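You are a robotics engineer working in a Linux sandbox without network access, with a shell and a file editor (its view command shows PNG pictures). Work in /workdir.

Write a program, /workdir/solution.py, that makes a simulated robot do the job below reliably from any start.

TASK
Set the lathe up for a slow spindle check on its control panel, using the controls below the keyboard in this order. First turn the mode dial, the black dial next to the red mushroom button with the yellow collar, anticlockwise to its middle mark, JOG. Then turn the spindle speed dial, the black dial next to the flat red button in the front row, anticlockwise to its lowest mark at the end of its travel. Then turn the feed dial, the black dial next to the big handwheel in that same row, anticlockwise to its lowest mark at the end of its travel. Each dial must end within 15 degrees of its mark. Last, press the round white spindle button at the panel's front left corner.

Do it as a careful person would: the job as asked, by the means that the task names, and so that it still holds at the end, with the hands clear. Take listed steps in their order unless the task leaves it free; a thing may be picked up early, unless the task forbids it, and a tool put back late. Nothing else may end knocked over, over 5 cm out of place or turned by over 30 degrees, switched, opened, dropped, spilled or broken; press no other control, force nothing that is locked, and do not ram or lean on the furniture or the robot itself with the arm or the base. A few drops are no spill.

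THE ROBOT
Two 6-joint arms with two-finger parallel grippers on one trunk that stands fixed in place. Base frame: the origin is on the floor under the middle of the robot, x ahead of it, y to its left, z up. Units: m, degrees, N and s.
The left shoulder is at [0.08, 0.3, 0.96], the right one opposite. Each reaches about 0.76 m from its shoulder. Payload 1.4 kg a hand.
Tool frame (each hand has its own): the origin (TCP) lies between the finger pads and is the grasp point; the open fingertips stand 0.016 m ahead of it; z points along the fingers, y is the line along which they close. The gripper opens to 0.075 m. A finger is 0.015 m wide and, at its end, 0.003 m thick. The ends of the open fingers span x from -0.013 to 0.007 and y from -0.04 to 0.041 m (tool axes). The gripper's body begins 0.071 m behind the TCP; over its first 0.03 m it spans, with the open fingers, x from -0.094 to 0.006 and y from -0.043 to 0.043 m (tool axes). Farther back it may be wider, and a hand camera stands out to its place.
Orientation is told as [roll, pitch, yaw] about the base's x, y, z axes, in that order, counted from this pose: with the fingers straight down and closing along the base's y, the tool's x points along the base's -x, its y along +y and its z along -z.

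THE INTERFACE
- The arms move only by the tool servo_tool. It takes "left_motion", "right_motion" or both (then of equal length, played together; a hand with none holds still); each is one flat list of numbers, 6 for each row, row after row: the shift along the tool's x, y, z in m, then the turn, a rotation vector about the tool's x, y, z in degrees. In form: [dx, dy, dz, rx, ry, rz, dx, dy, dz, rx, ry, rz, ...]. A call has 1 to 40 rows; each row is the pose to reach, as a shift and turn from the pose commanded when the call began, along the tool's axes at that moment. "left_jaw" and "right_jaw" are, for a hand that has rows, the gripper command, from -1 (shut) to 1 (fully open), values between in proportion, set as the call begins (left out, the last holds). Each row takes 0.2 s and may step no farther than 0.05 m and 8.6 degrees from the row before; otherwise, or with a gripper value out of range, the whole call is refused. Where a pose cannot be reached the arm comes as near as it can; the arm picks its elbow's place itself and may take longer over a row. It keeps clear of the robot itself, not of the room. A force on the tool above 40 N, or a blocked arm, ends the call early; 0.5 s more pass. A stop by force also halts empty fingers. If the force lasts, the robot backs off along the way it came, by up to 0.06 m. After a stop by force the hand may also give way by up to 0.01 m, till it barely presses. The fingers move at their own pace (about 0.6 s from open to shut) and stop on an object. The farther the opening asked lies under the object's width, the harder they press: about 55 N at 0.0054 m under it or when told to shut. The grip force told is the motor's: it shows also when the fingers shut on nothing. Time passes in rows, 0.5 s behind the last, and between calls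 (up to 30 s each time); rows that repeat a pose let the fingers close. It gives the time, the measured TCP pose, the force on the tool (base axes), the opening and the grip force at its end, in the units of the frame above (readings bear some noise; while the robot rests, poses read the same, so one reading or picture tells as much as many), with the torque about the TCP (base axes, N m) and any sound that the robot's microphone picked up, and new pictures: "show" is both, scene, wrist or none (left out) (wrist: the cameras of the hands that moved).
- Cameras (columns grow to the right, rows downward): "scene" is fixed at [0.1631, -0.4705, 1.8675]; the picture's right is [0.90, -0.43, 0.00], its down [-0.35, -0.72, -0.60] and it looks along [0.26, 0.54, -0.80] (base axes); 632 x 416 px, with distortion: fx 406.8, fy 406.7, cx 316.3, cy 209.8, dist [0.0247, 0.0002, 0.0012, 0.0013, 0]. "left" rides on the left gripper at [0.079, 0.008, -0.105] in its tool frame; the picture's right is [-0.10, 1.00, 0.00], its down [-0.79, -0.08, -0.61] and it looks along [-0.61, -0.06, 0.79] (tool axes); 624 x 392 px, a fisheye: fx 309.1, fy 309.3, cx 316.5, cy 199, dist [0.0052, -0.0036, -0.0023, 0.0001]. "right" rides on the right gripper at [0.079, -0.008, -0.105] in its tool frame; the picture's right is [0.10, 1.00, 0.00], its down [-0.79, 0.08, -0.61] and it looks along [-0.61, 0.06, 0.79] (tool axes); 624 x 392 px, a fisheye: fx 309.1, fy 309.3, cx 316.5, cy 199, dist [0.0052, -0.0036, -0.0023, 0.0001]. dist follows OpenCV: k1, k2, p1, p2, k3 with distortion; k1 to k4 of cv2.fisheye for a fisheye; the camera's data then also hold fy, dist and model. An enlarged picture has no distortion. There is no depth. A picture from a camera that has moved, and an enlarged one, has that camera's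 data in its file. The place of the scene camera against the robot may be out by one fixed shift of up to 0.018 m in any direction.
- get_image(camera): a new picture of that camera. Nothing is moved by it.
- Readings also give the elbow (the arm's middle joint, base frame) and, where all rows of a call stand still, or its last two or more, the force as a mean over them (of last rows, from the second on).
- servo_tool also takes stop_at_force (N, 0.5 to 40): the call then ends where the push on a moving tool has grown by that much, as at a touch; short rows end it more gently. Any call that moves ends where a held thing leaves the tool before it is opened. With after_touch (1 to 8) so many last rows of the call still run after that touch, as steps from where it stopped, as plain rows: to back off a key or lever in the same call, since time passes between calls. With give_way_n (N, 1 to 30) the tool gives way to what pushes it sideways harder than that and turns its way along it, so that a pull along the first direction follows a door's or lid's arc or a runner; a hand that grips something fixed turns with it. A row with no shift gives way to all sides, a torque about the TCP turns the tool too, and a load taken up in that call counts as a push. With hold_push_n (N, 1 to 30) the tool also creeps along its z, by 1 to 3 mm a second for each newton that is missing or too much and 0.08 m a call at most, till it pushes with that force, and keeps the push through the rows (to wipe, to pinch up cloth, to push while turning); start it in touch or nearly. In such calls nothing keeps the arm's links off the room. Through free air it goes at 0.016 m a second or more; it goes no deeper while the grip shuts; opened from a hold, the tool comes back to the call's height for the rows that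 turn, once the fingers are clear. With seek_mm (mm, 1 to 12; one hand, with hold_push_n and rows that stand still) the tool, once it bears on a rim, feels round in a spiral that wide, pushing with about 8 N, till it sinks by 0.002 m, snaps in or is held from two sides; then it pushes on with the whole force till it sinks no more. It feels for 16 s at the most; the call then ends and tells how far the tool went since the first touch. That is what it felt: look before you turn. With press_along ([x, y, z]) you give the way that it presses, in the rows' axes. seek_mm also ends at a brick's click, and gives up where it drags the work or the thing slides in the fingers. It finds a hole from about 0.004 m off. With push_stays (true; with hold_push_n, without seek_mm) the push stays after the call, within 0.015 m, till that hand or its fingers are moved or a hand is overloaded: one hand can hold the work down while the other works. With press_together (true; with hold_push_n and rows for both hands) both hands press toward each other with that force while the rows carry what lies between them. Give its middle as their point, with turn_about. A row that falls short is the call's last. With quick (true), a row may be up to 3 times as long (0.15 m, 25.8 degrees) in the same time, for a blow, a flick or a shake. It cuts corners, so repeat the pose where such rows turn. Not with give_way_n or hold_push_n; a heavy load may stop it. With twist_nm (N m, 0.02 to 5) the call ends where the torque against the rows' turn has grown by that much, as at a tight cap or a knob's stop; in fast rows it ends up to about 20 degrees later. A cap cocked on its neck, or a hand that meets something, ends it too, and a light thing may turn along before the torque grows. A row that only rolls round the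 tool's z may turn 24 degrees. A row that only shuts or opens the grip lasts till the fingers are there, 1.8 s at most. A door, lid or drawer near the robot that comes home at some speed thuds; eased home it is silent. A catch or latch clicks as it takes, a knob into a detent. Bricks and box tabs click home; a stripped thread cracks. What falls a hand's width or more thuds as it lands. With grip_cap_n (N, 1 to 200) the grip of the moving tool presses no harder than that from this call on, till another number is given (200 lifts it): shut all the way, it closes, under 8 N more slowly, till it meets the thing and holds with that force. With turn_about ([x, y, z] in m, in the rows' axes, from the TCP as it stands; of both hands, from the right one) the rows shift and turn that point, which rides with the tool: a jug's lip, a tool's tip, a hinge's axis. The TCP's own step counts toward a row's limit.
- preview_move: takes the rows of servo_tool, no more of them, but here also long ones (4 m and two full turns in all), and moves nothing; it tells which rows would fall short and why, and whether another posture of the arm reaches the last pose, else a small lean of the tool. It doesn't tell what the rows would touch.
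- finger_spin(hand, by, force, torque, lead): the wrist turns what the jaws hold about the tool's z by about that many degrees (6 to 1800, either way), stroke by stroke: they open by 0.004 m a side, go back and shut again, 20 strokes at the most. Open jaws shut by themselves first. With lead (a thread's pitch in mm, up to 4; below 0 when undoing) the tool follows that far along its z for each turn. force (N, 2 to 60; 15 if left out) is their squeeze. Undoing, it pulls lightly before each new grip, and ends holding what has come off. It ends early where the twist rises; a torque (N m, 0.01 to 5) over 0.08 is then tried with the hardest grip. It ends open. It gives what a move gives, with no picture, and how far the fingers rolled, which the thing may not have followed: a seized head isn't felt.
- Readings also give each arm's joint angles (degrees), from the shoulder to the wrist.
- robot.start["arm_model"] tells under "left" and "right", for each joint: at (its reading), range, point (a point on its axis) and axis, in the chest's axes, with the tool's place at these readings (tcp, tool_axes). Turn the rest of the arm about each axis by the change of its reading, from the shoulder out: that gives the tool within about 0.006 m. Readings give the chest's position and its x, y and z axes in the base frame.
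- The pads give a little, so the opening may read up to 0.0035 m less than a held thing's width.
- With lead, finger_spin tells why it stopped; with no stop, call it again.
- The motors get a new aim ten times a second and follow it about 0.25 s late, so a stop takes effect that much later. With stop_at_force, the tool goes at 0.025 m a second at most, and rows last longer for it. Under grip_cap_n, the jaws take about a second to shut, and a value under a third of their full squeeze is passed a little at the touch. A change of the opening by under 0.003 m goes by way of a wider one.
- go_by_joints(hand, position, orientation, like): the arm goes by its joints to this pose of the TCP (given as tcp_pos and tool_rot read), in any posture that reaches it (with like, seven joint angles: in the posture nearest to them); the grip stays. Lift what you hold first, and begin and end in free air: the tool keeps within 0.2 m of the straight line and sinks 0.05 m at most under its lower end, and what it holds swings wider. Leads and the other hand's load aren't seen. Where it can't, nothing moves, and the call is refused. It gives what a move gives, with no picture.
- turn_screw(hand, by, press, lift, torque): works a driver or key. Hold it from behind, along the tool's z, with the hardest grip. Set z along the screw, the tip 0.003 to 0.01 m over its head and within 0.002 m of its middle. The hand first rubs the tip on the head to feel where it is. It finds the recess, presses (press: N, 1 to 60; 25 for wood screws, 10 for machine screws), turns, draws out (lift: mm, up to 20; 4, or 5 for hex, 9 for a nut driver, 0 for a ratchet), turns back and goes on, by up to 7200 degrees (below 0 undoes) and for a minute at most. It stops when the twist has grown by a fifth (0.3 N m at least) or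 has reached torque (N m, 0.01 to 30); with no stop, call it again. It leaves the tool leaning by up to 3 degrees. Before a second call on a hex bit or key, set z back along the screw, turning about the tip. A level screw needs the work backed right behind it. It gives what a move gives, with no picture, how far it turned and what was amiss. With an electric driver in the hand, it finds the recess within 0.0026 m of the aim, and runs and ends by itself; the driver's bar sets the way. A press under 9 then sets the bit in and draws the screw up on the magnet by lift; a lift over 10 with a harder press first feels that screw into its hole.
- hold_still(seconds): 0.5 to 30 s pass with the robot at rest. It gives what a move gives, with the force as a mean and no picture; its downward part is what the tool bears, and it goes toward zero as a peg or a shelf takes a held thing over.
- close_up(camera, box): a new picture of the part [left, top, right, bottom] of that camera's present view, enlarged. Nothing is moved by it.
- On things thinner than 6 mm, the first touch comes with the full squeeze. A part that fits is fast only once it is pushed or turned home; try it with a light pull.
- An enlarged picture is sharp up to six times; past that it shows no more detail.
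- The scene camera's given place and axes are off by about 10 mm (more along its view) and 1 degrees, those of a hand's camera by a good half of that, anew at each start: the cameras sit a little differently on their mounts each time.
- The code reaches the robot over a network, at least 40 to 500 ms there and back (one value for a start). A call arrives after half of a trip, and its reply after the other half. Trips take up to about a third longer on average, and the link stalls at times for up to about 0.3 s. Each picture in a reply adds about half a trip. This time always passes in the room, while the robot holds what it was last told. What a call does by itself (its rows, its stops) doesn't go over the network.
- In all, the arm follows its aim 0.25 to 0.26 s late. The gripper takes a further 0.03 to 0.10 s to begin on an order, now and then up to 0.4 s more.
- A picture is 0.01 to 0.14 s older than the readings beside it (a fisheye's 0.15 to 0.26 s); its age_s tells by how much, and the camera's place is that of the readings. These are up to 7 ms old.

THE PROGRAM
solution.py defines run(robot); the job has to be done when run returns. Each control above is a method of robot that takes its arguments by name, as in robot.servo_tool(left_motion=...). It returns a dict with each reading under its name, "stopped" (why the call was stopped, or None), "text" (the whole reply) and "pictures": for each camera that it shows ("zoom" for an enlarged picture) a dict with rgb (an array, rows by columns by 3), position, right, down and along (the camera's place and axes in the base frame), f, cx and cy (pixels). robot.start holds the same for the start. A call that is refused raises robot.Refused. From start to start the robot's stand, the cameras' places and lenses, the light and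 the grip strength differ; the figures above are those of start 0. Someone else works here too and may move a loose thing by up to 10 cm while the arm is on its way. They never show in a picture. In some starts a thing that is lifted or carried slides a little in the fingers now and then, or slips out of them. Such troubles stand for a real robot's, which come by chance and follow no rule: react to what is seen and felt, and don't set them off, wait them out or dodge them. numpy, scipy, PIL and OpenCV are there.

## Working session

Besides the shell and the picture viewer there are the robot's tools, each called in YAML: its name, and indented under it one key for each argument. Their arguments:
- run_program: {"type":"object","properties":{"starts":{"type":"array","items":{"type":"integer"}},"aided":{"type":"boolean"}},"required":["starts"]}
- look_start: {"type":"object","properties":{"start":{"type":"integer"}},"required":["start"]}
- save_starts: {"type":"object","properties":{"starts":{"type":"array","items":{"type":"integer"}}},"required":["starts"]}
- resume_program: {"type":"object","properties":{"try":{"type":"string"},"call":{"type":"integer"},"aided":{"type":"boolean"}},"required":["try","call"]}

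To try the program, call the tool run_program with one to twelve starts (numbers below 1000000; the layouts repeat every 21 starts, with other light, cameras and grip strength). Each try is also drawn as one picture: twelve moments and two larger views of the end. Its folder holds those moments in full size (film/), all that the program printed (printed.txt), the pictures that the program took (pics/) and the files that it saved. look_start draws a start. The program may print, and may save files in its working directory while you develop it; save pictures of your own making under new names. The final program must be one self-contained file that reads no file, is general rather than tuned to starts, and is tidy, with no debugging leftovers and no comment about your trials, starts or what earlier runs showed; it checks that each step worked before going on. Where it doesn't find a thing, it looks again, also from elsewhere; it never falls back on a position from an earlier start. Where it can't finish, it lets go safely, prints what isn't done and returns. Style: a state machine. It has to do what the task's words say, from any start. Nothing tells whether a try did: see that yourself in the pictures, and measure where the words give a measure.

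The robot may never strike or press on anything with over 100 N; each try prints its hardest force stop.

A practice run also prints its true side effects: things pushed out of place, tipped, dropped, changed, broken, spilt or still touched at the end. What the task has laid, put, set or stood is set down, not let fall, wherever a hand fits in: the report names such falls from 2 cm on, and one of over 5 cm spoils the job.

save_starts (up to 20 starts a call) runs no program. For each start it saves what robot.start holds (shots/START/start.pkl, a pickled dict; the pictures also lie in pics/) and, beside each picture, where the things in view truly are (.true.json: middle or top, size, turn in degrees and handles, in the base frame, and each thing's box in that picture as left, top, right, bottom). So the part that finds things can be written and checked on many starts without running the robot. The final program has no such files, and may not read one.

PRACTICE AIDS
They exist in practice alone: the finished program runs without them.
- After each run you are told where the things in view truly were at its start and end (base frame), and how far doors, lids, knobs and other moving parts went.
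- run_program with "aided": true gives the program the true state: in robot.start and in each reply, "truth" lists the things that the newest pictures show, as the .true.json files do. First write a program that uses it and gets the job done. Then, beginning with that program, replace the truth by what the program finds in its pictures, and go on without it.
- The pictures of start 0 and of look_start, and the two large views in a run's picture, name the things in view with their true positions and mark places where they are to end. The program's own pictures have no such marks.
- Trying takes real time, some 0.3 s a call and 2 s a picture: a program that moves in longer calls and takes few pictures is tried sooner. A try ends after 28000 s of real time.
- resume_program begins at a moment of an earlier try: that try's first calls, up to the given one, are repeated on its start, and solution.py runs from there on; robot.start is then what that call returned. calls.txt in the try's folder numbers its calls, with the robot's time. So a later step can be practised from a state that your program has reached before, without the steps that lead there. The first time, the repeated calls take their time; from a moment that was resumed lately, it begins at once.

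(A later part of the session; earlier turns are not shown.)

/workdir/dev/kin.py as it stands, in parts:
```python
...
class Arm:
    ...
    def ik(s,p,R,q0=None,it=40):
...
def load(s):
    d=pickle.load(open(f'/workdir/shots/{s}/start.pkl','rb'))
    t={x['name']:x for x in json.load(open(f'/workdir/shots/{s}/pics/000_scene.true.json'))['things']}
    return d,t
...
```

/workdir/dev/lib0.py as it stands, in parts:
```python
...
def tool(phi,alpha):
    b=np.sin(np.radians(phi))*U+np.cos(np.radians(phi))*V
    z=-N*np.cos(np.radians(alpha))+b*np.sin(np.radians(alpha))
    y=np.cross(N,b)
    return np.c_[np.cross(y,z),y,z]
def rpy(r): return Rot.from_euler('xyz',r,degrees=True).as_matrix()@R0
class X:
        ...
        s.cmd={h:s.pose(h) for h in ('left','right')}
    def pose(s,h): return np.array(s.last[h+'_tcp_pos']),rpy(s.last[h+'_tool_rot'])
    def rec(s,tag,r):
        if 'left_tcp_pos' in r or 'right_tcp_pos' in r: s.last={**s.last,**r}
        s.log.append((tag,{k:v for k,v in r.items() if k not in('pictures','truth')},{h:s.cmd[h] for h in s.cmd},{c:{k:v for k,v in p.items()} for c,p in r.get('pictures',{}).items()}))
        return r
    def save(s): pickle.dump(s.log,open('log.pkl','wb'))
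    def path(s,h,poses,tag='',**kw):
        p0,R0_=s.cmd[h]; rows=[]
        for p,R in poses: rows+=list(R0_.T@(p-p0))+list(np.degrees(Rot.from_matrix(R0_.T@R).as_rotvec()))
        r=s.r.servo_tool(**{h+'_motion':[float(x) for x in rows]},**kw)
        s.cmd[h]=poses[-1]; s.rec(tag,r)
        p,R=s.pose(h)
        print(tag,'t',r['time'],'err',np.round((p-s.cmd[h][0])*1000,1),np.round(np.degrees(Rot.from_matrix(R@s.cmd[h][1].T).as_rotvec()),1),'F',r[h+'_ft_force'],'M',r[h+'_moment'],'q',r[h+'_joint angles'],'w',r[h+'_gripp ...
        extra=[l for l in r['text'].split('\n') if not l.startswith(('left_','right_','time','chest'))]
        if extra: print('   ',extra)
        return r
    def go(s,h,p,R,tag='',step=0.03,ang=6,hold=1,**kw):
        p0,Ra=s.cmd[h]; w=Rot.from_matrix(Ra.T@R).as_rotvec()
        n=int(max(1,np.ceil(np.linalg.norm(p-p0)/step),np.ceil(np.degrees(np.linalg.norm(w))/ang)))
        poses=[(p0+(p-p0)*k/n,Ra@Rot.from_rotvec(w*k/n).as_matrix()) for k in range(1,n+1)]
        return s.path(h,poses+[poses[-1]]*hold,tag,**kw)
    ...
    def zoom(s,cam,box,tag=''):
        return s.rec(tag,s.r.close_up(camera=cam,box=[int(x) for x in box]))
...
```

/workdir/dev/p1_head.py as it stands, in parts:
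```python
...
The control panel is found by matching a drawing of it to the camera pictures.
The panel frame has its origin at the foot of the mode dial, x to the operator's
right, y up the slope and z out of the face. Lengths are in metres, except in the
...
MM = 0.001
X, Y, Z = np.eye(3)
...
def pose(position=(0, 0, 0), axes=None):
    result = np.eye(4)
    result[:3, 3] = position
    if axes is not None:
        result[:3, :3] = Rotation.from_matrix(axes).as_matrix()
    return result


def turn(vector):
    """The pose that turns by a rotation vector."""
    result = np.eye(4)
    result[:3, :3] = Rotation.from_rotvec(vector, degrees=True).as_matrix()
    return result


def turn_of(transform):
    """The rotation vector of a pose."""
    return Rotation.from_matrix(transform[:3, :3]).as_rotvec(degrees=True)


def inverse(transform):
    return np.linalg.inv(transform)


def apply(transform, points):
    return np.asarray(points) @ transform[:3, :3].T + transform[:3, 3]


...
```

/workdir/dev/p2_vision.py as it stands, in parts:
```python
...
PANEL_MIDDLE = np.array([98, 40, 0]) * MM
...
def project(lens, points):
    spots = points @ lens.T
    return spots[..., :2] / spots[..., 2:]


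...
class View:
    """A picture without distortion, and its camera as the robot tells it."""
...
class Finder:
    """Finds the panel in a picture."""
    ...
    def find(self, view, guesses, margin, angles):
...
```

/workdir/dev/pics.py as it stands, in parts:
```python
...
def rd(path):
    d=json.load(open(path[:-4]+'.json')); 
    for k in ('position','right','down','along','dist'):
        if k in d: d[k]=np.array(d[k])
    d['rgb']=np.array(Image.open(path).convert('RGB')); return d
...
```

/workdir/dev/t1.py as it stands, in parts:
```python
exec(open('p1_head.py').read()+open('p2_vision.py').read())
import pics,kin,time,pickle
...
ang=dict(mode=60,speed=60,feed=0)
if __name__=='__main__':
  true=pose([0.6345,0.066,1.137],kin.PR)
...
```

View /workdir/dev/a.png

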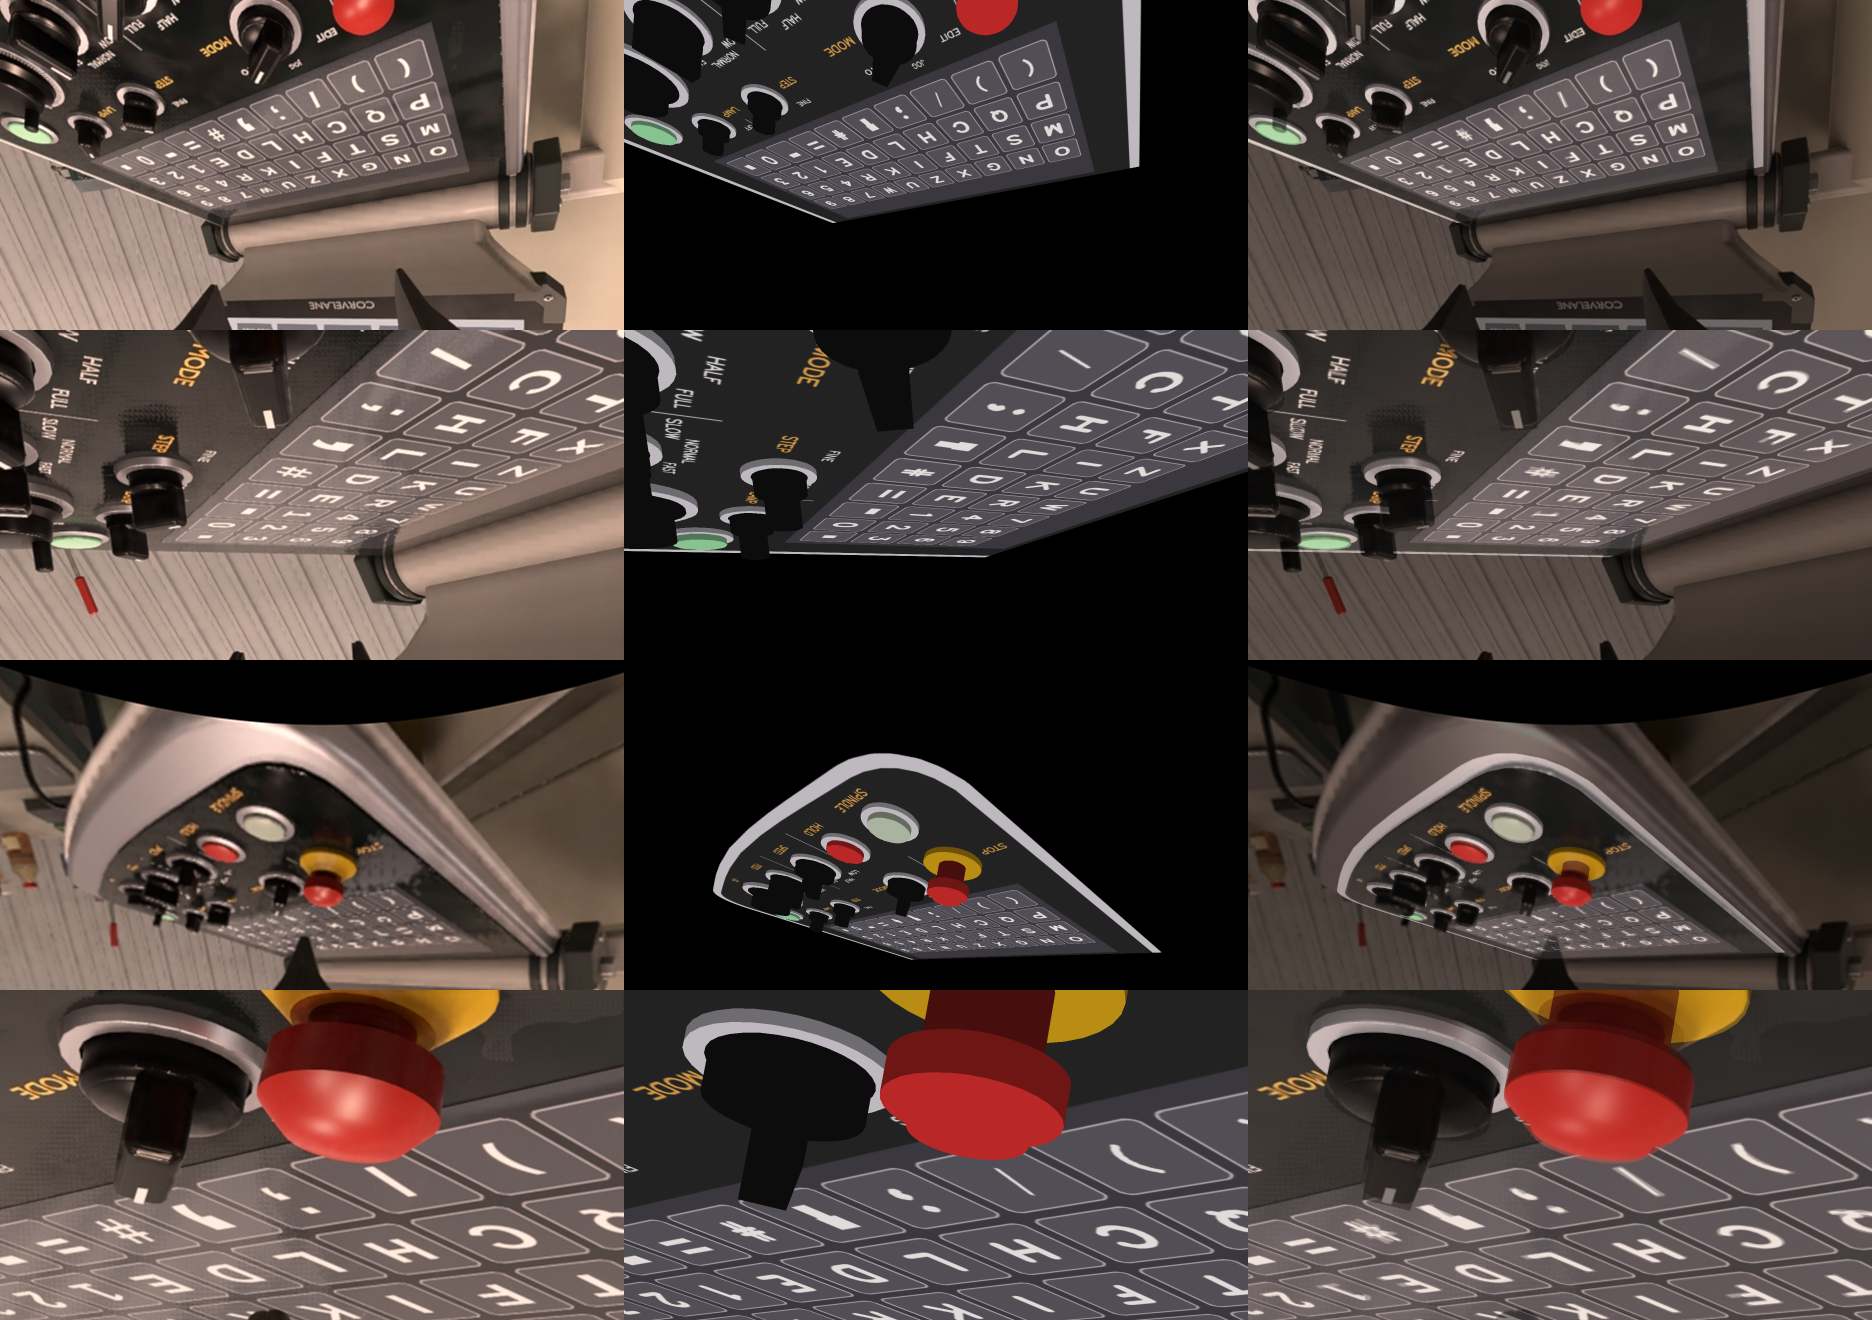

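```bash
cd /workdir; cat > dev/e2.py <<'E'
def run(robot):
    t={x['name']:x for x in robot.start['truth']}
    x=X(robot)
    o=np.array(t['mode dial']['pivot'])
    B=[140,0,490,260]
    try:
        h='left'
        x.go(h,np.array([0.40,0.3,1.05]),rpy([0,-35,0]),'up')
        x.go(h,np.array([0.45,0.25,1.24]),rpy([0,-60,-10]),'up2')
        R=tool(35,56); b=np.sin(np.radians(35))*U+np.cos(np.radians(35))*V
        p=o+0.09*N-0.03*b
        x.go(h,p,R,'look',hold=0)
        for k in range(3):
            x.zoom(h,B,'t%d'%k)
        x.rec('still',robot.hold_still(seconds=2)); x.zoom(h,B,'t4')
        for k,d in enumerate([5,10,20,30,25,20,15,10,5,0,-10,-20,-15,-10,0]):
            x.go(h,p+d*0.001*N,R,'n%d'%d,step=0.005,hold=3)
            x.zoom(h,B,'n%d'%d)
        y=R[:,1]
        for k,d in enumerate([5,10,20,15,10,0,-10,-5,0]):
            x.go(h,p+d*0.001*y,R,'y%d'%d,step=0.005,hold=3)
            x.zoom(h,B,'y%d'%d)
    finally:
        x.save()
E
cat dev/lib0.py dev/e2.py | sed 's/if extra: print/if len(extra)>1: print/' > solution.py
cat > dev/an2.py <<'E'
import sys
exec(open('p1_head.py').read()+open('p2_vision.py').read())
import kin,pickle
np.set_printoptions(suppress=True,linewidth=200,precision=1,floatmode='fixed')
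F=Finder()
log=pickle.load(open(sys.argv[1]+'/log.pkl','rb')); d,t=kin.load(int(sys.argv[1].split('start')[1])); h=sys.argv[2]
A=kin.Arm(d,h)
true=pose(t['mode dial']['pivot'],kin.PR)
s=1 if h=='left' else -1
tcp_c=inverse(pose([0.079,0.008*s,-0.105],np.c_[[-0.10*s,1,0],[-0.79,-0.08*s,-0.61],[-0.61,-0.06*s,0.79]]))
ang=dict(mode=60,speed=60,feed=0)
rows=[]
for tag,r,cmd,pics in log:
    if h+'_tcp_pos' in r: last=r
    if 'zoom' not in pics: continue
    v=View(pics['zoom']); g=inverse(v.camera)@true
    gs=[g@pose(PANEL_MIDDLE+hh*MM*Z)@turn([a,b,c])@pose(-PANEL_MIDDLE) for hh in(-30,-15,0,15,30) for a in(-4,0,4) for b in(-4,0,4) for c in (-4,0,4)]
    fit=F.find(v,gs,40,ang)
    T=true@inverse(fit.panel)@tcp_c; Rd=v.camera@tcp_c; C=pose(*cmd[h])
    qt=A.ik(T[:3,3],T[:3,:3],np.array(last[h+'_joint angles'])[kin.J])[0]; qc=A.ik(C[:3,3],C[:3,:3])[0]; qr=np.array(last[h+'_joint angles'])[kin.J]
    P=lambda T:apply(inverse(true),T[:3,3])/MM
    print(tag,r.get('time',last['time']),fit.count,round(fit.share,2),'cmd',P(C),'read',P(Rd),'true',P(T),'rot',turn_of(inverse(Rd)@T),'qc',qc,'qr-qc',qr-qc,'qt-qr',qt-qr)
E
```

```text
(no output)
```

run_program:
  starts: [14]
  aided: true

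```text
start 14: the program ran to its end; ended at 51 s after 56 calls; force stops 0; side effects: none; picture: runs/006_start14/film.png
truly, at the start (base frame, m): mode dial middle [0.63, 0.065, 1.147], turned to 120.0 degrees (shut 0.0, open 120.0); spindle speed dial middle [0.587, 0.001, 1.121], turned to 120.0 degrees (shut 0.0, open 120.0); feed dial middle [0.602, -0.066, 1.12], turned to 60.0 degrees (shut 0.0, open 120.0); spindle button middle [0.559, 0.119, 1.113], slid to -0.0 (shut 0.0, open 0.003); route card middle [0.283, -0.325, 0.72], turned -37.0 degrees; ink pad middle [0.413, -0.414, 0.728], turned -45.0 degrees; marker pen middle [0.251, -0.456, 0.729], turned -51.0 degrees; white wiper cloth middle [0.526, -0.565, 0.723], its own corners [[0.368, -0.58, 0.725], [0.533, -0.721, 0.723], [0.677, -0.554, 0.724], [0.511, -0.413, 0.723]], 100% lying open; jog handwheel middle [0.628, -0.137, 1.122], turned to 0.0 degrees (shut 0.0, open 360.0); work tray middle [0.166, -0.541, 0.731], turned -45.0 degrees; feed hold button middle [0.573, 0.061, 1.113], slid to -0.0 (shut 0.0, open 0.003); emergency stop middle [0.602, 0.128, 1.152], slid to 0.0 (shut 0.0, open 0.007); air gun middle [0.742, -0.203, 1.03], turned 14.0 degrees; cycle start button middle [0.684, -0.2, 1.133], slid to -0.0 (shut 0.0, open 0.003); air gun trigger middle [0.741, -0.204, 1.055], turned to -0.0 degrees (shut 0.0, open 5.0); work lamp switch middle [0.686, -0.137, 1.15], turned to 90.0 degrees (shut 0.0, open 90.0)
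truly, at the end (base frame, m): mode dial middle [0.63, 0.065, 1.147], turned to 120.0 degrees (shut 0.0, open 120.0); spindle speed dial middle [0.587, 0.001, 1.121], turned to 120.0 degrees (shut 0.0, open 120.0); feed dial middle [0.602, -0.066, 1.12], turned to 60.0 degrees (shut 0.0, open 120.0); spindle button middle [0.559, 0.119, 1.113], slid to -0.0 (shut 0.0, open 0.003); emergency stop middle [0.602, 0.128, 1.152], slid to 0.0 (shut 0.0, open 0.007); feed hold button middle [0.573, 0.061, 1.113], slid to -0.0 (shut 0.0, open 0.003); jog step dial middle [0.667, -0.063, 1.15], turned to 0.0 degrees (shut 0.0, open 90.0); route card middle [0.283, -0.325, 0.72], turned -37.0 degrees; ink pad middle [0.413, -0.414, 0.728], turned -45.0 degrees; jog handwheel middle [0.628, -0.137, 1.122], turned to 0.0 degrees (shut 0.0, open 360.0); work lamp switch middle [0.686, -0.137, 1.15], turned to 90.0 degrees (shut 0.0, open 90.0); marker pen middle [0.251, -0.456, 0.729], turned -51.0 degrees; cycle start button middle [0.684, -0.2, 1.133], slid to -0.0 (shut 0.0, open 0.003); white wiper cloth middle [0.526, -0.565, 0.723], its own corners [[0.368, -0.58, 0.725], [0.533, -0.721, 0.723], [0.677, -0.554, 0.724], [0.511, -0.413, 0.723]], 100% lying open; air gun trigger middle [0.741, -0.204, 1.055], turned to -0.0 degrees (shut 0.0, open 5.0); work tray middle [0.166, -0.541, 0.731], turned -45.0 degrees
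truly, parts that move: mode dial turns from 0 (shut) to 120 (open) degrees: 120 at the start, 120 to 120 on the way, 120 at the end; spindle speed dial turns from 0 (shut) to 120 (open) degrees: 120 at the start, 120 to 120 on the way, 120 at the end; feed dial turns from 0 (shut) to 120 (open) degrees: 60 at the start, 60 to 60 on the way, 60 at the end; spindle button slides from 0 (shut) to 3 (open) mm: -0 at the start, -0 to -0 on the way, -0 at the end; jog handwheel turns from 0 (shut) to 360 (open) degrees: 0 at the start, 0 to 0 on the way, 0 at the end; feed hold button slides from 0 (shut) to 3 (open) mm: -0 at the start, -0 to -0 on the way, -0 at the end; emergency stop slides from 0 (shut) to 7 (open) mm: 0 at the start, 0 to 0 on the way, 0 at the end; cycle start button slides from 0 (shut) to 3 (open) mm: -0 at the start, -0 to -0 on the way, -0 at the end
0, 59.4, 24.0, 104.7, -10.9] w 0.075 0.0 None
n5 t 24.7 err [-0.5 -0.8 -1.2] [-0.   0.3  0.1] F [1.9, -2.3, 2.4] M [0.01, 0.1, 0.08] q [29.8, 19.7, 0.0, 61.0, 22.6, 104.6, -10.9] w 0.075 0.1 None
n0 t 26.3 err [-0.5 -1.7 -1. ] [-0.1  0.2  0. ] F [2.9, -2.1, 2.6] M [0.03, 0.1, 0.06] q [29.7, 19.6, 0.0, 62.2, 21.4, 104.5, -10.9] w 0.075 0.0 None
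n-10 t 28.1 err [-0.6 -2.  -1.1] [-0.1  0.2  0.1] F [2.8, -3.1, 2.9] M [-0.01, 0.07, 0.05] q [29.3, 19.6, 0.0, 64.5, 19.2, 104.1, -10.9] w 0.075 0.0 None
n-20 t 30.1 err [-0.5 -1.6 -1.6] [-0.1  0.3  0.1] F [1.4, -2.2, 2.5] M [-0.01, 0.05, 0.03] q [28.8, 19.5, 0.0, 66.8, 16.9, 103.6, -11.0] w 0.075 0.1 None
n-15 t 31.6 err [ 1.1 -1.  -6.6] [-0.   0.5  0.1] F [-1.2, -0.1, -1.5] M [-0.05, -0.03, 0.02] q [28.9, 19.5, 0.0, 66.8, 17.2, 103.7, -11.0] w 0.075 0.1 None
n-10 t 33.4 err [ 1.6 -1.2 -6.8] [-0.1  0.4 -0.1] F [-1.3, 0.5, -3.0] M [-0.06, -0.04, 0.0] q [29.0, 19.6, 0.0, 65.8, 18.1, 103.7, -11.0] w 0.075 0.0 None
n0 t 35.2 err [ 2.1 -0.4 -5.5] [-0.1  0.3 -0.2] F [-1.1, 1.0, -2.4] M [-0.07, -0.05, -0.05] q [29.2, 19.6, 0.0, 63.3, 20.4, 103.8, -11.0] w 0.075 0.0 None
y5 t 36.9 err [ 1.7 -2.6 -6.6] [-0.1  0.2  0. ] F [-0.7, 0.5, -1.6] M [-0.1, -0.01, 0.03] q [28.9, 19.6, 0.0, 63.3, 20.4, 103.7, -11.0] w 0.075 0.1 None
y10 t 38.7 err [ 1.7 -3.4 -8.2] [0.  0.4 0.1] F [0.1, -0.5, -1.2] M [-0.01, -0.07, 0.07] q [28.4, 19.5, 0.0, 63.3, 20.7, 103.3, -11.1] w 0.075 0.0 None
y20 t 40.5 err [  2.7  -3.1 -10.1] [0.  0.6 0.2] F [-0.7, -0.3, -1.4] M [-0.04, -0.05, 0.07] q [27.0, 19.6, 0.0, 63.0, 21.0, 102.0, -11.4] w 0.075 0.0 None
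y15 t 42.0 err [ 3.1 -0.9 -8.7] [ 0.1  0.5 -0. ] F [0.8, 0.1, -0.7] M [-0.04, 0.0, 0.03] q [27.3, 19.5, 0.0, 63.0, 21.0, 102.0, -11.4] w 0.075 0.0 None
y10 t 43.6 err [ 2.3 -0.6 -7.1] [ 0.1  0.5 -0.3] F [0.2, 0.0, -1.1] M [-0.06, 0.02, -0.04] q [27.9, 19.5, 0.0, 63.0, 21.0, 102.5, -11.4] w 0.075 0.0 None
y0 t 45.6 err [ 1.1  0.5 -4.4] [ 0.3  0.4 -0.4] F [0.1, 0.6, 0.0] M [0.03, 0.0, -0.08] q [29.2, 19.5, 0.0, 63.0, 21.0, 103.7, -11.3] w 0.075 0.1 None
y-10 t 47.6 err [-0.9  0.6 -0.8] [ 0.4  0.1 -0.3] F [1.4, 0.0, 0.7] M [0.09, 0.04, -0.04] q [30.7, 19.5, 0.0, 63.0, 20.8, 105.1, -11.2] w 0.075 0.0 None
y-5 t 49.4 err [-1.1 -1.5 -2. ] [ 0.4  0.1 -0.1] F [-0.6, -0.2, -1.3] M [0.04, -0.01, 0.01] q [30.3, 19.5, 0.0, 62.9, 20.8, 105.0, -11.3] w 0.075 0.1 None
y0 t 51.0 err [ 0.1 -1.5 -3.3] [ 0.3  0.1 -0. ] F [-0.5, -0.4, -0.5] M [0.06, -0.02, 0.05] q [29.6, 19.5, 0.0, 63.0, 20.8, 104.5, -11.3] w 0.075 0.1 None
```

```bash
cd /workdir/dev; python3 an2.py ../runs/006_start14 left | sed 's/  */ /g'
```

```text
t0 6.6 128 0.86 cmd [-17.2 -24.6 90.0] read [-18.3 -27.4 90.6] true [-28.1 -33.7 106.3] rot [ 0.2 -2.5 -4.2] qc [ 29.4 19.6 62.2 21.3 104.2 -11.1] qr-qc [-0.1 -1.0 1.6 -0.0 -0.4 0.4] qt-qr [-0.3 -4.9 5.5 -3.7 -0.9 3.5]
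t1 6.6 127 0.84 cmd [-17.2 -24.6 90.0] read [-18.3 -27.4 90.5] true [-27.6 -32.0 108.1] rot [-0.0 -3.1 -4.1] qc [ 29.4 19.6 62.2 21.3 104.2 -11.1] qr-qc [-0.1 -1.0 1.6 -0.0 -0.4 0.4] qt-qr [-0.2 -4.8 5.4 -4.2 -0.7 3.2]
t2 6.6 134 0.87 cmd [-17.2 -24.6 90.0] read [-18.3 -27.4 90.5] true [-27.4 -31.3 109.0] rot [-0.1 -3.3 -4.1] qc [ 29.4 19.6 62.2 21.3 104.2 -11.1] qr-qc [-0.1 -1.0 1.6 -0.0 -0.4 0.4] qt-qr [-0.2 -4.8 5.4 -4.5 -0.7 3.2]
t4 9.7 132 0.88 cmd [-17.2 -24.6 90.0] read [-18.1 -27.4 90.5] true [-27.2 -31.3 109.1] rot [-0.1 -3.3 -4.1] qc [ 29.4 19.6 62.2 21.3 104.2 -11.1] qr-qc [-0.1 -1.0 1.6 -0.4 -0.4 0.3] qt-qr [-0.2 -4.8 5.4 -4.1 -0.7 3.3]
n5 11.3 134 0.86 cmd [-17.2 -24.6 95.0] read [-17.7 -25.6 94.9] true [-26.9 -29.6 113.7] rot [-0.1 -3.4 -4.1] qc [ 29.6 19.7 61.0 22.5 104.4 -11.1] qr-qc [-0.2 -1.0 1.9 -1.4 -0.5 0.3] qt-qr [-0.2 -4.9 5.6 -4.2 -0.7 3.3]
n10 12.9 136 0.89 cmd [-17.2 -24.6 100.0] read [-17.7 -24.5 102.0] true [-26.8 -28.6 120.7] rot [-0.1 -3.4 -4.1] qc [ 29.9 19.8 59.7 23.7 104.6 -11.0] qr-qc [-0.3 -0.9 1.6 -1.4 -0.5 0.2] qt-qr [-0.2 -5.0 5.8 -4.3 -0.7 3.3]
n20 14.8 149 0.88 cmd [-17.2 -24.6 110.0] read [-17.9 -23.5 113.4] true [-27.0 -27.8 132.2] rot [-0.1 -3.4 -4.1] qc [ 30.3 20.2 56.8 26.2 105.0 -10.9] qr-qc [-0.4 -0.8 1.1 -1.0 -0.6 0.1] qt-qr [-0.1 -5.1 5.9 -4.4 -0.6 3.3]
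n30 16.6 144 0.9 cmd [-17.2 -24.6 120.0] read [-18.0 -23.8 124.1] true [-27.1 -27.9 143.0] rot [-0.1 -3.4 -4.1] qc [ 30.7 20.7 53.8 28.7 105.4 -10.8] qr-qc [-0.3 -0.8 0.9 -0.8 -0.5 0.0] qt-qr [-0.1 -5.2 6.2 -4.6 -0.6 3.2]
n25 18.2 145 0.9 cmd [-17.2 -24.6 115.0] read [-17.7 -23.5 122.8] true [-26.6 -27.9 141.8] rot [-0.1 -3.4 -4.1] qc [ 30.5 20.4 55.3 27.4 105.2 -10.9] qr-qc [-0.1 -0.5 -0.2 0.1 -0.3 0.1] qt-qr [-0.1 -5.2 6.1 -4.6 -0.6 3.2]
n20 19.8 146 0.87 cmd [-17.2 -24.6 110.0] read [-17.0 -25.5 112.3] true [-24.4 -30.6 131.4] rot [ 0.0 -3.4 -4.1] qc [ 30.3 20.2 56.8 26.2 105.0 -10.9] qr-qc [-0.1 -0.4 0.4 0.0 -0.1 0.1] qt-qr [ 0.1 -5.0 5.9 -4.4 -0.5 3.2]
n15 21.4 143 0.89 cmd [-17.2 -24.6 105.0] read [-15.9 -26.0 106.6] true [-22.9 -31.5 125.8] rot [ 0.1 -3.4 -4.0] qc [ 30.1 19.9 58.3 24.9 104.8 -11.0] qr-qc [ 0.1 -0.2 0.3 0.1 0.1 0.2] qt-qr [ 0.1 -4.9 5.8 -4.4 -0.6 3.2]
n10 23.1 137 0.88 cmd [-17.2 -24.6 100.0] read [-16.0 -25.1 103.2] true [-23.0 -30.5 122.6] rot [ 0.1 -3.4 -4.1] qc [ 29.9 19.8 59.7 23.7 104.6 -11.0] qr-qc [ 0.1 -0.1 -0.3 0.3 0.1 0.1] qt-qr [ 0.1 -4.9 5.7 -4.3 -0.5 3.4]
n5 24.7 135 0.87 cmd [-17.2 -24.6 95.0] read [-15.5 -25.7 95.7] true [-22.6 -31.0 114.9] rot [ 0.1 -3.4 -4.0] qc [ 29.6 19.7 61.0 22.5 104.4 -11.1] qr-qc [0.2 0.0 0.0 0.1 0.2 0.2] qt-qr [ 0.1 -4.9 5.7 -4.2 -0.6 3.3]
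n0 26.3 137 0.84 cmd [-17.2 -24.6 90.0] read [-14.7 -26.1 90.9] true [-21.7 -31.2 110.3] rot [ 0.1 -3.4 -4.0] qc [ 29.4 19.6 62.2 21.3 104.2 -11.1] qr-qc [ 0.3 0.0 -0.0 0.1 0.3 0.2] qt-qr [ 0.1 -4.8 5.6 -4.1 -0.6 3.3]
n-10 28.1 123 0.85 cmd [-17.2 -24.6 80.0] read [-14.4 -26.1 81.0] true [-21.5 -31.2 100.1] rot [ 0.1 -3.4 -4.0] qc [ 29.0 19.4 64.6 19.1 103.8 -11.2] qr-qc [ 0.3 0.2 -0.1 0.1 0.3 0.3] qt-qr [ 0.1 -4.9 5.5 -4.2 -0.6 3.3]
n-20 30.1 106 0.8 cmd [-17.2 -24.6 70.0] read [-14.7 -26.1 70.4] true [-22.0 -31.2 89.5] rot [ 0.1 -3.4 -4.0] qc [ 28.6 19.4 66.8 16.9 103.4 -11.3] qr-qc [0.2 0.1 0.0 0.0 0.2 0.3] qt-qr [ 0.1 -4.8 5.6 -4.2 -0.6 3.3]
n-15 31.6 107 0.83 cmd [-17.2 -24.6 75.0] read [-14.9 -26.8 70.1] true [-22.2 -31.7 88.9] rot [ 0.0 -3.4 -4.0] qc [ 28.8 19.4 65.7 18.0 103.6 -11.3] qr-qc [ 0.1 0.1 1.1 -0.8 0.1 0.3] qt-qr [ 0.0 -4.8 5.6 -4.3 -0.7 3.3]
n-10 33.4 116 0.84 cmd [-17.2 -24.6 80.0] read [-14.6 -26.3 75.0] true [-23.1 -30.6 93.3] rot [-0.1 -3.4 -4.0] qc [ 29.0 19.4 64.6 19.1 103.8 -11.2] qr-qc [-0.0 0.2 1.2 -1.0 -0.1 0.2] qt-qr [-0.1 -4.9 5.6 -4.3 -0.7 3.3]
n0 35.2 129 0.85 cmd [-17.2 -24.6 90.0] read [-15.5 -25.2 85.8] true [-24.3 -29.0 104.1] rot [-0.1 -3.3 -4.0] qc [ 29.4 19.6 62.2 21.3 104.2 -11.1] qr-qc [-0.2 0.0 1.1 -0.9 -0.4 0.1] qt-qr [-0.2 -4.9 5.6 -4.2 -0.7 3.3]
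y5 36.9 124 0.82 cmd [-21.3 -21.7 90.0] read [-17.2 -23.6 85.1] true [-24.4 -28.9 104.2] rot [ 0.1 -3.4 -4.0] qc [ 28.8 19.4 62.1 21.5 103.6 -11.3] qr-qc [ 0.1 0.2 1.2 -1.1 0.1 0.3] qt-qr [ 0.1 -4.9 5.6 -4.2 -0.6 3.3]
y10 38.7 128 0.86 cmd [-25.4 -18.8 90.0] read [-20.5 -21.9 83.8] true [-27.7 -27.0 102.9] rot [ 0.1 -3.4 -4.0] qc [ 28.1 19.3 62.0 21.7 102.9 -11.4] qr-qc [ 0.3 0.2 1.3 -1.0 0.4 0.3] qt-qr [ 0.1 -4.8 5.5 -4.2 -0.7 3.3]
y20 40.5 112 0.84 cmd [-33.6 -13.1 90.0] read [-28.8 -15.9 81.9] true [-35.8 -20.7 100.7] rot [ 0.0 -3.4 -3.9] qc [ 26.8 19.2 61.6 22.2 101.6 -11.7] qr-qc [ 0.2 0.4 1.4 -1.2 0.4 0.3] qt-qr [-0.0 -4.9 5.5 -4.2 -0.8 3.3]
y15 42.0 114 0.84 cmd [-29.5 -16.0 90.0] read [-26.8 -17.2 82.7] true [-35.8 -20.7 101.0] rot [-0.2 -3.3 -4.0] qc [ 27.5 19.2 61.8 22.0 102.3 -11.6] qr-qc [-0.2 0.3 1.2 -1.0 -0.3 0.2] qt-qr [-0.3 -4.8 5.5 -4.2 -0.8 3.3]
y10 43.6 118 0.86 cmd [-25.4 -18.8 90.0] read [-23.1 -20.0 84.4] true [-32.3 -23.4 102.5] rot [-0.1 -3.3 -4.0] qc [ 28.1 19.3 62.0 21.7 102.9 -11.4] qr-qc [-0.2 0.2 1.0 -0.7 -0.4 0.0] qt-qr [-0.3 -4.8 5.5 -4.1 -0.9 3.3]
y0 45.6 129 0.85 cmd [-17.2 -24.6 90.0] read [-16.2 -25.3 87.2] true [-25.4 -29.1 105.5] rot [-0.1 -3.3 -4.0] qc [ 29.4 19.6 62.2 21.3 104.2 -11.1] qr-qc [-0.2 -0.1 0.8 -0.3 -0.5 -0.2] qt-qr [-0.2 -4.8 5.5 -4.1 -0.7 3.2]
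y-10 47.6 135 0.84 cmd [ -9.0 -30.3 90.0] read [ -8.6 -31.2 91.0] true [-17.7 -35.1 109.6] rot [-0.1 -3.3 -4.0] qc [ 30.8 19.8 62.4 21.0 105.5 -10.8] qr-qc [-0.1 -0.3 0.6 -0.2 -0.4 -0.4] qt-qr [-0.2 -4.9 5.5 -4.2 -0.6 3.2]
y-5 49.4 133 0.83 cmd [-13.1 -27.4 90.0] read [-10.9 -29.6 90.3] true [-17.8 -34.9 109.6] rot [ 0.1 -3.4 -4.0] qc [ 30.1 19.7 62.3 21.1 104.8 -11.0] qr-qc [ 0.2 -0.2 0.6 -0.3 0.2 -0.3] qt-qr [ 0.2 -4.9 5.6 -4.2 -0.6 3.3]
y0 51.0 131 0.84 cmd [-17.2 -24.6 90.0] read [-14.8 -26.1 88.6] true [-21.9 -31.4 107.9] rot [ 0.1 -3.3 -4.0] qc [ 29.4 19.6 62.2 21.3 104.2 -11.1] qr-qc [ 0.2 -0.1 0.8 -0.5 0.3 -0.2] qt-qr [ 0.1 -4.8 5.5 -4.2 -0.6 3.3]
```

```bash
cd /workdir; cat > dev/e3.py <<'E'
def run(robot):
    t={x['name']:x for x in robot.start['truth']}
    x=X(robot)
    o=np.array(t['mode dial']['pivot'])
    B=[140,0,490,260]
    def fr(phi,back,up,al=56):
        b=np.sin(np.radians(phi))*U+np.cos(np.radians(phi))*V
        return o+up*N-back*b,tool(phi,al)
    try:
        h='left'
        x.go(h,np.array([0.40,0.3,1.05]),rpy([0,-35,0]),'up')
        x.go(h,np.array([0.45,0.25,1.24]),rpy([0,-60,-10]),'up2')
        def S(tag,pr,**kw):
            x.go(h,*pr,tag,hold=4,**kw); x.zoom(h,B,tag)
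        S('a',fr(35,.03,.09))
        S('shut',fr(35,.03,.09),left_jaw=-1)
        S('open',fr(35,.03,.09),left_jaw=1)
        S('far',fr(50,.18,.11))
        S('near60',fr(60,.0,.07))
        S('far',fr(50,.18,.11))
        S('near60slow',fr(60,.0,.07),step=0.008,ang=2)
        S('farslow',fr(50,.18,.11),step=0.008,ang=2)
        S('near30',fr(30,.0,.07))
        S('near0',fr(0,.0,.07),step=0.008,ang=3)
        S('near30',fr(30,.0,.07),step=0.008,ang=3)
        S('near60',fr(60,.0,.07),step=0.008,ang=3)
        S('steep',fr(45,.15,.12,35))
        S('steep2',fr(45,.2,.12,20))
        S('near30',fr(30,.0,.07))
    finally:
        x.save()
E
cat dev/lib0.py dev/e3.py | sed 's/if extra: print/if len(extra)>1: print/; s/^        print(tag/        if 0: print(tag/' > solution.py
```

```text
(no output)
```

run_program:
  starts: [14]
  aided: true

```text
start 14: the program ran to its end; ended at 56 s after 32 calls; force stops 0; side effects: none; picture: runs/007_start14/film.png
truly, at the start (base frame, m): mode dial middle [0.63, 0.065, 1.147], turned to 120.0 degrees (shut 0.0, open 120.0); spindle speed dial middle [0.587, 0.001, 1.121], turned to 120.0 degrees (shut 0.0, open 120.0); feed dial middle [0.602, -0.066, 1.12], turned to 60.0 degrees (shut 0.0, open 120.0); spindle button middle [0.559, 0.119, 1.113], slid to -0.0 (shut 0.0, open 0.003); route card middle [0.283, -0.325, 0.72], turned -37.0 degrees; ink pad middle [0.413, -0.414, 0.728], turned -45.0 degrees; marker pen middle [0.251, -0.456, 0.729], turned -51.0 degrees; white wiper cloth middle [0.526, -0.565, 0.723], its own corners [[0.368, -0.58, 0.725], [0.533, -0.721, 0.723], [0.677, -0.554, 0.724], [0.511, -0.413, 0.723]], 100% lying open; jog handwheel middle [0.628, -0.137, 1.122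], turned to 0.0 degrees (shut 0.0, open 360.0); work tray middle [0.166, -0.541, 0.731], turned -45.0 degrees; feed hold button middle [0.573, 0.061, 1.113], slid to -0.0 (shut 0.0, open 0.003); emergency stop middle [0.602, 0.128, 1.152], slid to 0.0 (shut 0.0, open 0.007); air gun middle [0.742, -0.203, 1.03], turned 14.0 degrees; cycle start button middle [0.684, -0.2, 1.133], slid to -0.0 (shut 0.0, open 0.003); air gun trigger middle [0.741, -0.204, 1.055], turned to -0.0 degrees (shut 0.0, open 5.0); work lamp switch middle [0.686, -0.137, 1.15], turned to 90.0 degrees (shut 0.0, open 90.0)
truly, at the end (base frame, m): mode dial middle [0.63, 0.065, 1.147], turned to 120.0 degrees (shut 0.0, open 120.0); spindle speed dial middle [0.587, 0.001, 1.121], turned to 120.0 degrees (shut 0.0, open 120.0); feed dial middle [0.602, -0.066, 1.12], turned to 60.0 degrees (shut 0.0, open 120.0); spindle button middle [0.559, 0.119, 1.113], slid to -0.0 (shut 0.0, open 0.003); emergency stop middle [0.602, 0.128, 1.152], slid to 0.0 (shut 0.0, open 0.007); feed hold button middle [0.573, 0.061, 1.113], slid to -0.0 (shut 0.0, open 0.003); jog step dial middle [0.667, -0.063, 1.15], turned to 0.0 degrees (shut 0.0, open 90.0); route card middle [0.283, -0.325, 0.72], turned -37.0 degrees; ink pad middle [0.413, -0.414, 0.728], turned -45.0 degrees; jog handwheel middle [0.628, -0.137, 1.122], turned to 0.0 degrees (shut 0.0, open 360.0); work lamp switch middle [0.686, -0.137, 1.15], turned to 90.0 degrees (shut 0.0, open 90.0); marker pen middle [0.251, -0.456, 0.729], turned -51.0 degrees; cycle start button middle [0.684, -0.2, 1.133], slid to -0.0 (shut 0.0, open 0.003); white wiper cloth middle [0.526, -0.565, 0.723], its own corners [[0.368, -0.58, 0.725], [0.533,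 -0.721, 0.723], [0.677, -0.554, 0.724], [0.511, -0.413, 0.723]], 100% lying open; air gun trigger middle [0.741, -0.204, 1.055], turned to -0.0 degrees (shut 0.0, open 5.0); air gun middle [0.742, -0.203, 1.03], turned 14.0 degrees
truly, parts that move: mode dial turns from 0 (shut) to 120 (open) degrees: 120 at the start, 120 to 120 on the way, 120 at the end; spindle speed dial turns from 0 (shut) to 120 (open) degrees: 120 at the start, 120 to 120 on the way, 120 at the end; feed dial turns from 0 (shut) to 120 (open) degrees: 60 at the start, 60 to 60 on the way, 60 at the end; spindle button slides from 0 (shut) to 3 (open) mm: -0 at the start, -0 to -0 on the way, -0 at the end; jog handwheel turns from 0 (shut) to 360 (open) degrees: 0 at the start, 0 to 0 on the way, 0 at the end; feed hold button slides from 0 (shut) to 3 (open) mm: -0 at the start, -0 to -0 on the way, -0 at the end; emergency stop slides from 0 (shut) to 7 (open) mm: 0 at the start, 0 to 0 on the way, 0 at the end; cycle start button slides from 0 (shut) to 3 (open) mm: -0 at the start, -0 to -0 on the way, -0 at the end
```

```bash
cd /workdir/dev; python3 an2.py ../runs/007_start14 left | sed 's/  */ /g'
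```

```text
a 7.3 130 0.87 cmd [-17.2 -24.6 90.0] read [-18.0 -27.5 90.6] true [-27.3 -31.3 109.0] rot [-0.1 -3.4 -4.1] qc [ 29.4 19.6 62.2 21.3 104.2 -11.1] qr-qc [-0.1 -1.0 1.6 -0.4 -0.4 0.3] qt-qr [-0.2 -4.8 5.4 -4.1 -0.7 3.3]
shut 9.5 134 0.86 cmd [-17.2 -24.6 90.0] read [-18.2 -27.3 90.1] true [-27.3 -31.1 108.5] rot [-0.1 -3.4 -4.1] qc [ 29.4 19.6 62.2 21.3 104.2 -11.1] qr-qc [-0.0 -0.8 1.4 -0.4 0.2 0.1] qt-qr [-0.1 -4.9 5.6 -4.1 -0.7 3.3]
open 11.7 134 0.86 cmd [-17.2 -24.6 90.0] read [-17.9 -25.7 91.2] true [-26.8 -29.9 110.0] rot [-0.1 -3.4 -4.1] qc [ 29.4 19.6 62.2 21.3 104.2 -11.1] qr-qc [-0.0 -0.6 1.0 -0.3 0.1 0.1] qt-qr [-0.1 -4.9 5.6 -4.3 -0.6 3.3]
far 14.6 79 0.83 cmd [-137.9 -115.7 110.0] read [-133.4 -112.2 113.1] true [-142.0 -115.5 133.1] rot [-0.7 -3.6 -2.9] qc [ 18.2 -13.6 99.1 21.0 81.4 -22.3] qr-qc [ 0.3 0.5 -0.3 -1.0 0.5 0.5] qt-qr [-1.0 -3.8 1.6 -1.5 -1.6 3.4]
near60 17.5 110 0.85 cmd [ 0.0 0.0 70.0] read [-0.3 -1.8 63.9] true [-9.8 -0.9 85.4] rot [-1.4 -3.6 -2.6] qc [ 22.4 37.0 30.8 42.0 77.9 -27.2] qr-qc [-0.2 0.5 -0.1 0.8 0.2 0.3] qt-qr [-0.6 -7.0 10.0 -6.9 -1.0 3.3]
far 20.5 60 0.81 cmd [-137.9 -115.7 110.0] read [-136.3 -120.6 101.3] true [-144.6 -123.9 120.8] rot [-0.6 -3.5 -2.8] qc [ 18.2 -13.6 99.1 21.0 81.4 -22.3] qr-qc [-0.1 0.0 1.6 -0.4 -0.4 -0.4] qt-qr [-1.0 -3.8 1.7 -1.5 -1.7 3.3]
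near60slow 26.9 123 0.91 cmd [ 0.0 0.0 70.0] read [-3.4 3.0 78.9] true [-13.4 1.7 96.5] rot [-1.1 -3.1 -2.8] qc [ 22.4 37.0 30.8 42.0 77.9 -27.2] qr-qc [-0.2 -1.2 0.8 -0.6 0.4 0.3] qt-qr [-0.7 -6.9 10.3 -6.8 -1.0 3.4]
farslow 33.3 77 0.85 cmd [-137.9 -115.7 110.0] read [-134.4 -115.4 112.8] true [-143.1 -118.7 132.3] rot [-0.7 -3.5 -2.9] qc [ 18.2 -13.6 99.1 21.0 81.4 -22.3] qr-qc [ 0.3 0.1 -0.1 -0.1 0.2 -0.0] qt-qr [-0.9 -3.7 1.5 -1.5 -1.6 3.3]
near30 36.3 120 0.81 cmd [ 0.0 0.0 70.0] read [-0.9 0.9 75.0] true [-10.3 -3.7 93.3] rot [ 0.0 -3.3 -4.2] qc [ 29.5 28.8 51.3 22.2 108.4 -8.5] qr-qc [-0.1 -0.7 0.7 -0.4 -0.3 -0.3] qt-qr [-0.2 -5.8 7.9 -5.6 -0.7 3.2]
near0 39.9 95 0.8 cmd [ 0.0 0.0 70.0] read [-2.3 1.9 77.9] true [-11.2 -6.7 93.2] rot [ 0.9 -2.4 -5.6] qc [ 35.5 41.2 31.7 30.8 139.0 10.5] qr-qc [-0.2 -1.1 0.9 -0.5 -0.5 -0.6] qt-qr [ 0.5 -10.0 17.0 -10.9 0.1 2.9]
near30 43.6 107 0.82 cmd [ 0.0 0.0 70.0] read [ 4.8 -1.8 64.0] true [-1.9 -8.0 82.5] rot [ 0.3 -3.3 -4.2] qc [ 29.5 28.8 51.3 22.2 108.4 -8.5] qr-qc [ 0.2 0.7 0.4 -0.4 0.2 0.1] qt-qr [ 0.2 -5.9 8.0 -5.7 -0.5 3.3]
near60 47.4 116 0.91 cmd [ 0.0 0.0 70.0] read [ 1.2 -0.5 76.7] true [-6.3 -3.9 95.0] rot [-0.8 -3.2 -2.7] qc [ 22.4 37.0 30.8 42.0 77.9 -27.2] qr-qc [ 0.3 -1.1 1.4 -0.9 0.4 0.5] qt-qr [-0.4 -7.0 10.5 -7.0 -0.9 3.4]
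steep 50.2 112 0.88 cmd [-106.1 -106.1 120.0] read [-101.5 -106.1 112.2] true [-106.0 -106.9 127.8] rot [-0.4 -3.5 -3.9] qc [ 27.7 10.8 55.6 59.1 100.1 -14.2] qr-qc [-0.1 0.9 0.4 -0.5 -0.2 -0.1] qt-qr [-0.2 -3.9 3.3 -3.0 -0.6 3.3]
steep2 52.4 75 0.72 cmd [-141.4 -141.4 120.0] read [-141.1 -141.8 123.0] true [-143.6 -141.3 135.8] rot [-0.1 -3.6 -4.3] qc [ 28.1 17.4 40.2 82.9 103.7 -10.8] qr-qc [-0.1 -0.4 0.4 -0.3 -0.2 -0.1] qt-qr [-0.2 -4.1 3.7 -3.4 -0.6 3.3]
near30 55.4 116 0.78 cmd [ 0.0 0.0 70.0] read [-1.1 0.3 74.6] true [-10.4 -4.4 92.8] rot [ 0.0 -3.3 -4.2] qc [ 29.5 28.8 51.3 22.2 108.4 -8.5] qr-qc [-0.1 -0.6 0.4 0.1 -0.2 0.0] qt-qr [-0.1 -5.9 8.0 -5.7 -0.6 3.2]
```

```bash
cd /workdir/dev; python3 - <<'E'
import pickle,numpy as np
np.set_printoptions(suppress=True,linewidth=200,precision=4)
log=pickle.load(open('../runs/005_start14/log.pkl','rb'))
for tag,r,cmd,pics in log[-7:]:
    print(tag,r.get('time'),r.get('left_tcp_pos'),r.get('left_tool_rot'),r.get('left_joint angles'),{c:(p['position'],p['along']) for c,p in pics.items() if c!='scene'})
E
cat > t2.py <<'E'
exec(open('t1.py').read().split("if __name__")[0])
v=View(pics.rd('/workdir/runs/005_start14/pics/029_zoom.png'))
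true=pose([0.6345,0.066,1.137],kin.PR)
fit=F.find(v,[inverse(v.camera)@true],60,ang); print(fit.count,fit.share)
log=pickle.load(open('../runs/005_start14/log.pkl','rb'))
r=[l[1] for l in log if l[0]=='away'][0]
R=Rotation.from_euler('xyz',r['left_tool_rot'],degrees=True).as_matrix()@np.diag([-1.,1,-1])
T=pose(r['left_tcp_pos'],R)
for e in ([0,0,0],[-10,7,-25.6],[-10,5,18]):
    print(e,project(v.lens,apply(fit.panel@inverse(true),apply(T,[[0.007,0,0.016]])+np.array(e)*MM)))
E
python3 t2.py
```

```text
hover60_s0 31.8 [0.6125, 0.0743, 1.1936] [43.2, -59.6, -83.0] [20.2, 44.4, 0.0, 16.3, 51.6, 75.8, -27.6] {}
hover60_s1 33.0 [0.6077, 0.0582, 1.206] [48.7, -59.8, -87.2] [22.7, 42.6, 0.0, 18.8, 48.4, 78.9, -27.6] {'left': (array([0.5288, 0.1583, 1.1766]), array([ 0.5928, -0.7684,  0.2413]))}
hover60 None None None None {'zoom': (array([0.5289, 0.1584, 1.1759]), array([ 0.593 , -0.7689,  0.2392]))}
hover60 None None None None {'zoom': (array([ 0.0087, -0.4202,  1.8288]), array([ 0.5416,  0.5916, -0.5973]))}
away 36.1 [0.5026, 0.1839, 1.2195] [17.4, -63.1, -46.8] [10.8, 7.4, 0.0, 62.2, 47.0, 75.1, -15.9] {'left': (array([0.3977, 0.2591, 1.1969]), array([ 0.7911, -0.5795,  0.1957]))}
shut None None None None {'zoom': (array([0.3978, 0.2588, 1.1982]), array([ 0.79  , -0.5796,  0.1997]))}
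away None None None None {'zoom': (array([ 0.0087, -0.4202,  1.8288]), array([ 0.5416,  0.5916, -0.5973]))}
147 0.9423076923076923
[0, 0, 0] [[ 72.92 243.24]]
[-10, 7, -25.6] [[ 53.12 280.2 ]]
[-10, 5, 18] [[ 52.64 221.1 ]]
```

```bash
cd /workdir/dev; python3 an2.py ../runs/005_start14 left | sed 's/  */ /g' | tail -5 | cut -c1-330; cat ../runs/005_start14/calls.txt | tail -9; grep -A1 '^away' ../runs/005_start14/printed.txt
```

```text
18 25.9 s servo_tool
19 28.0 s servo_tool
20 31.8 s servo_tool
21 33.0 s servo_tool
22 33.2 s close_up
23 33.4 s close_up
24 36.1 s servo_tool
25 36.2 s close_up
26 36.4 s close_up
away t 36.1 err [-74.1 132.5 -44.4] [-6.6 10.5  3. ] F [-5.7, 0.7, -7.1] M [0.0, -0.09, 0.03] q [10.8, 7.4, 0.0, 62.2, 47.0, 75.1, -15.9] w 0.0001 41.1 None
    ["left joints allow a turn about the tool's z of: [100.0, -130.0]"]Traceback (most recent call last):
  File "/workdir/dev/an2.py", line 20, in <module>
    qt=A.ik(T[:3,3],T[:3,:3],np.array(last[h+'_joint angles'])[kin.J])[0]; qc=A.ik(C[:3,3],C[:3,:3])[0]; qr=np.array(last[h+'_joint angles'])[kin.J]
                                      ^^^^
NameError: name 'last' is not defined. Did you mean: 'list'?
```

```bash
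cd /workdir/dev; sed -i "s/    if 'zoom' not in pics: continue/    if 'zoom' not in pics or pics['zoom']['position'][2]>1.5: continue/" an2.py; python3 an2.py ../runs/005_start14 left | sed 's/  */ /g' | tail -5 | cut -c1-330
```

```text
look 9.0 109 0.94 cmd [ 76.8 -5.9 170.5] read [-63.3 -38.9 161.5] true [-69.5 -41.1 180.3] rot [ 0.4 -3.2 -4.4] qc [ 40.8 67.7 15.0 88.0 120.1 -11.7] qr-qc [-11.1 -37.3 2.0 -24.5 -11.0 9.6] qt-qr [-0.0 -8.2 13.9 -7.8 -0.5 3.4]
hover60 33.0 120 0.92 cmd [151.9 55.2 93.5] read [ 1.9 4.0 74.5] true [ -8.6 4.7 101.2] rot [-1.6 -4.4 -2.5] qc [ 33.2 74.5 15.0 88.0 89.2 -35.8] qr-qc [-10.5 -31.9 3.8 -39.6 -10.3 8.2] qt-qr [ -0.6 -11.2 17.9 -11.3 -1.1 3.3]
shut 36.1 125 0.77 cmd [ -0.0 0.0 140.0] read [-145.4 -53.3 120.0] true [-154.7 -71.8 100.3] rot [ 1.1 1.9 -4.1] qc [ 27.6 52.6 15.0 87.9 91.4 -19.6] qr-qc [-16.8 -45.2 47.2 -40.9 -16.3 3.7] qt-qr [-1.4 -3.6 8.2 -2.8 -1.9 2.9]
```

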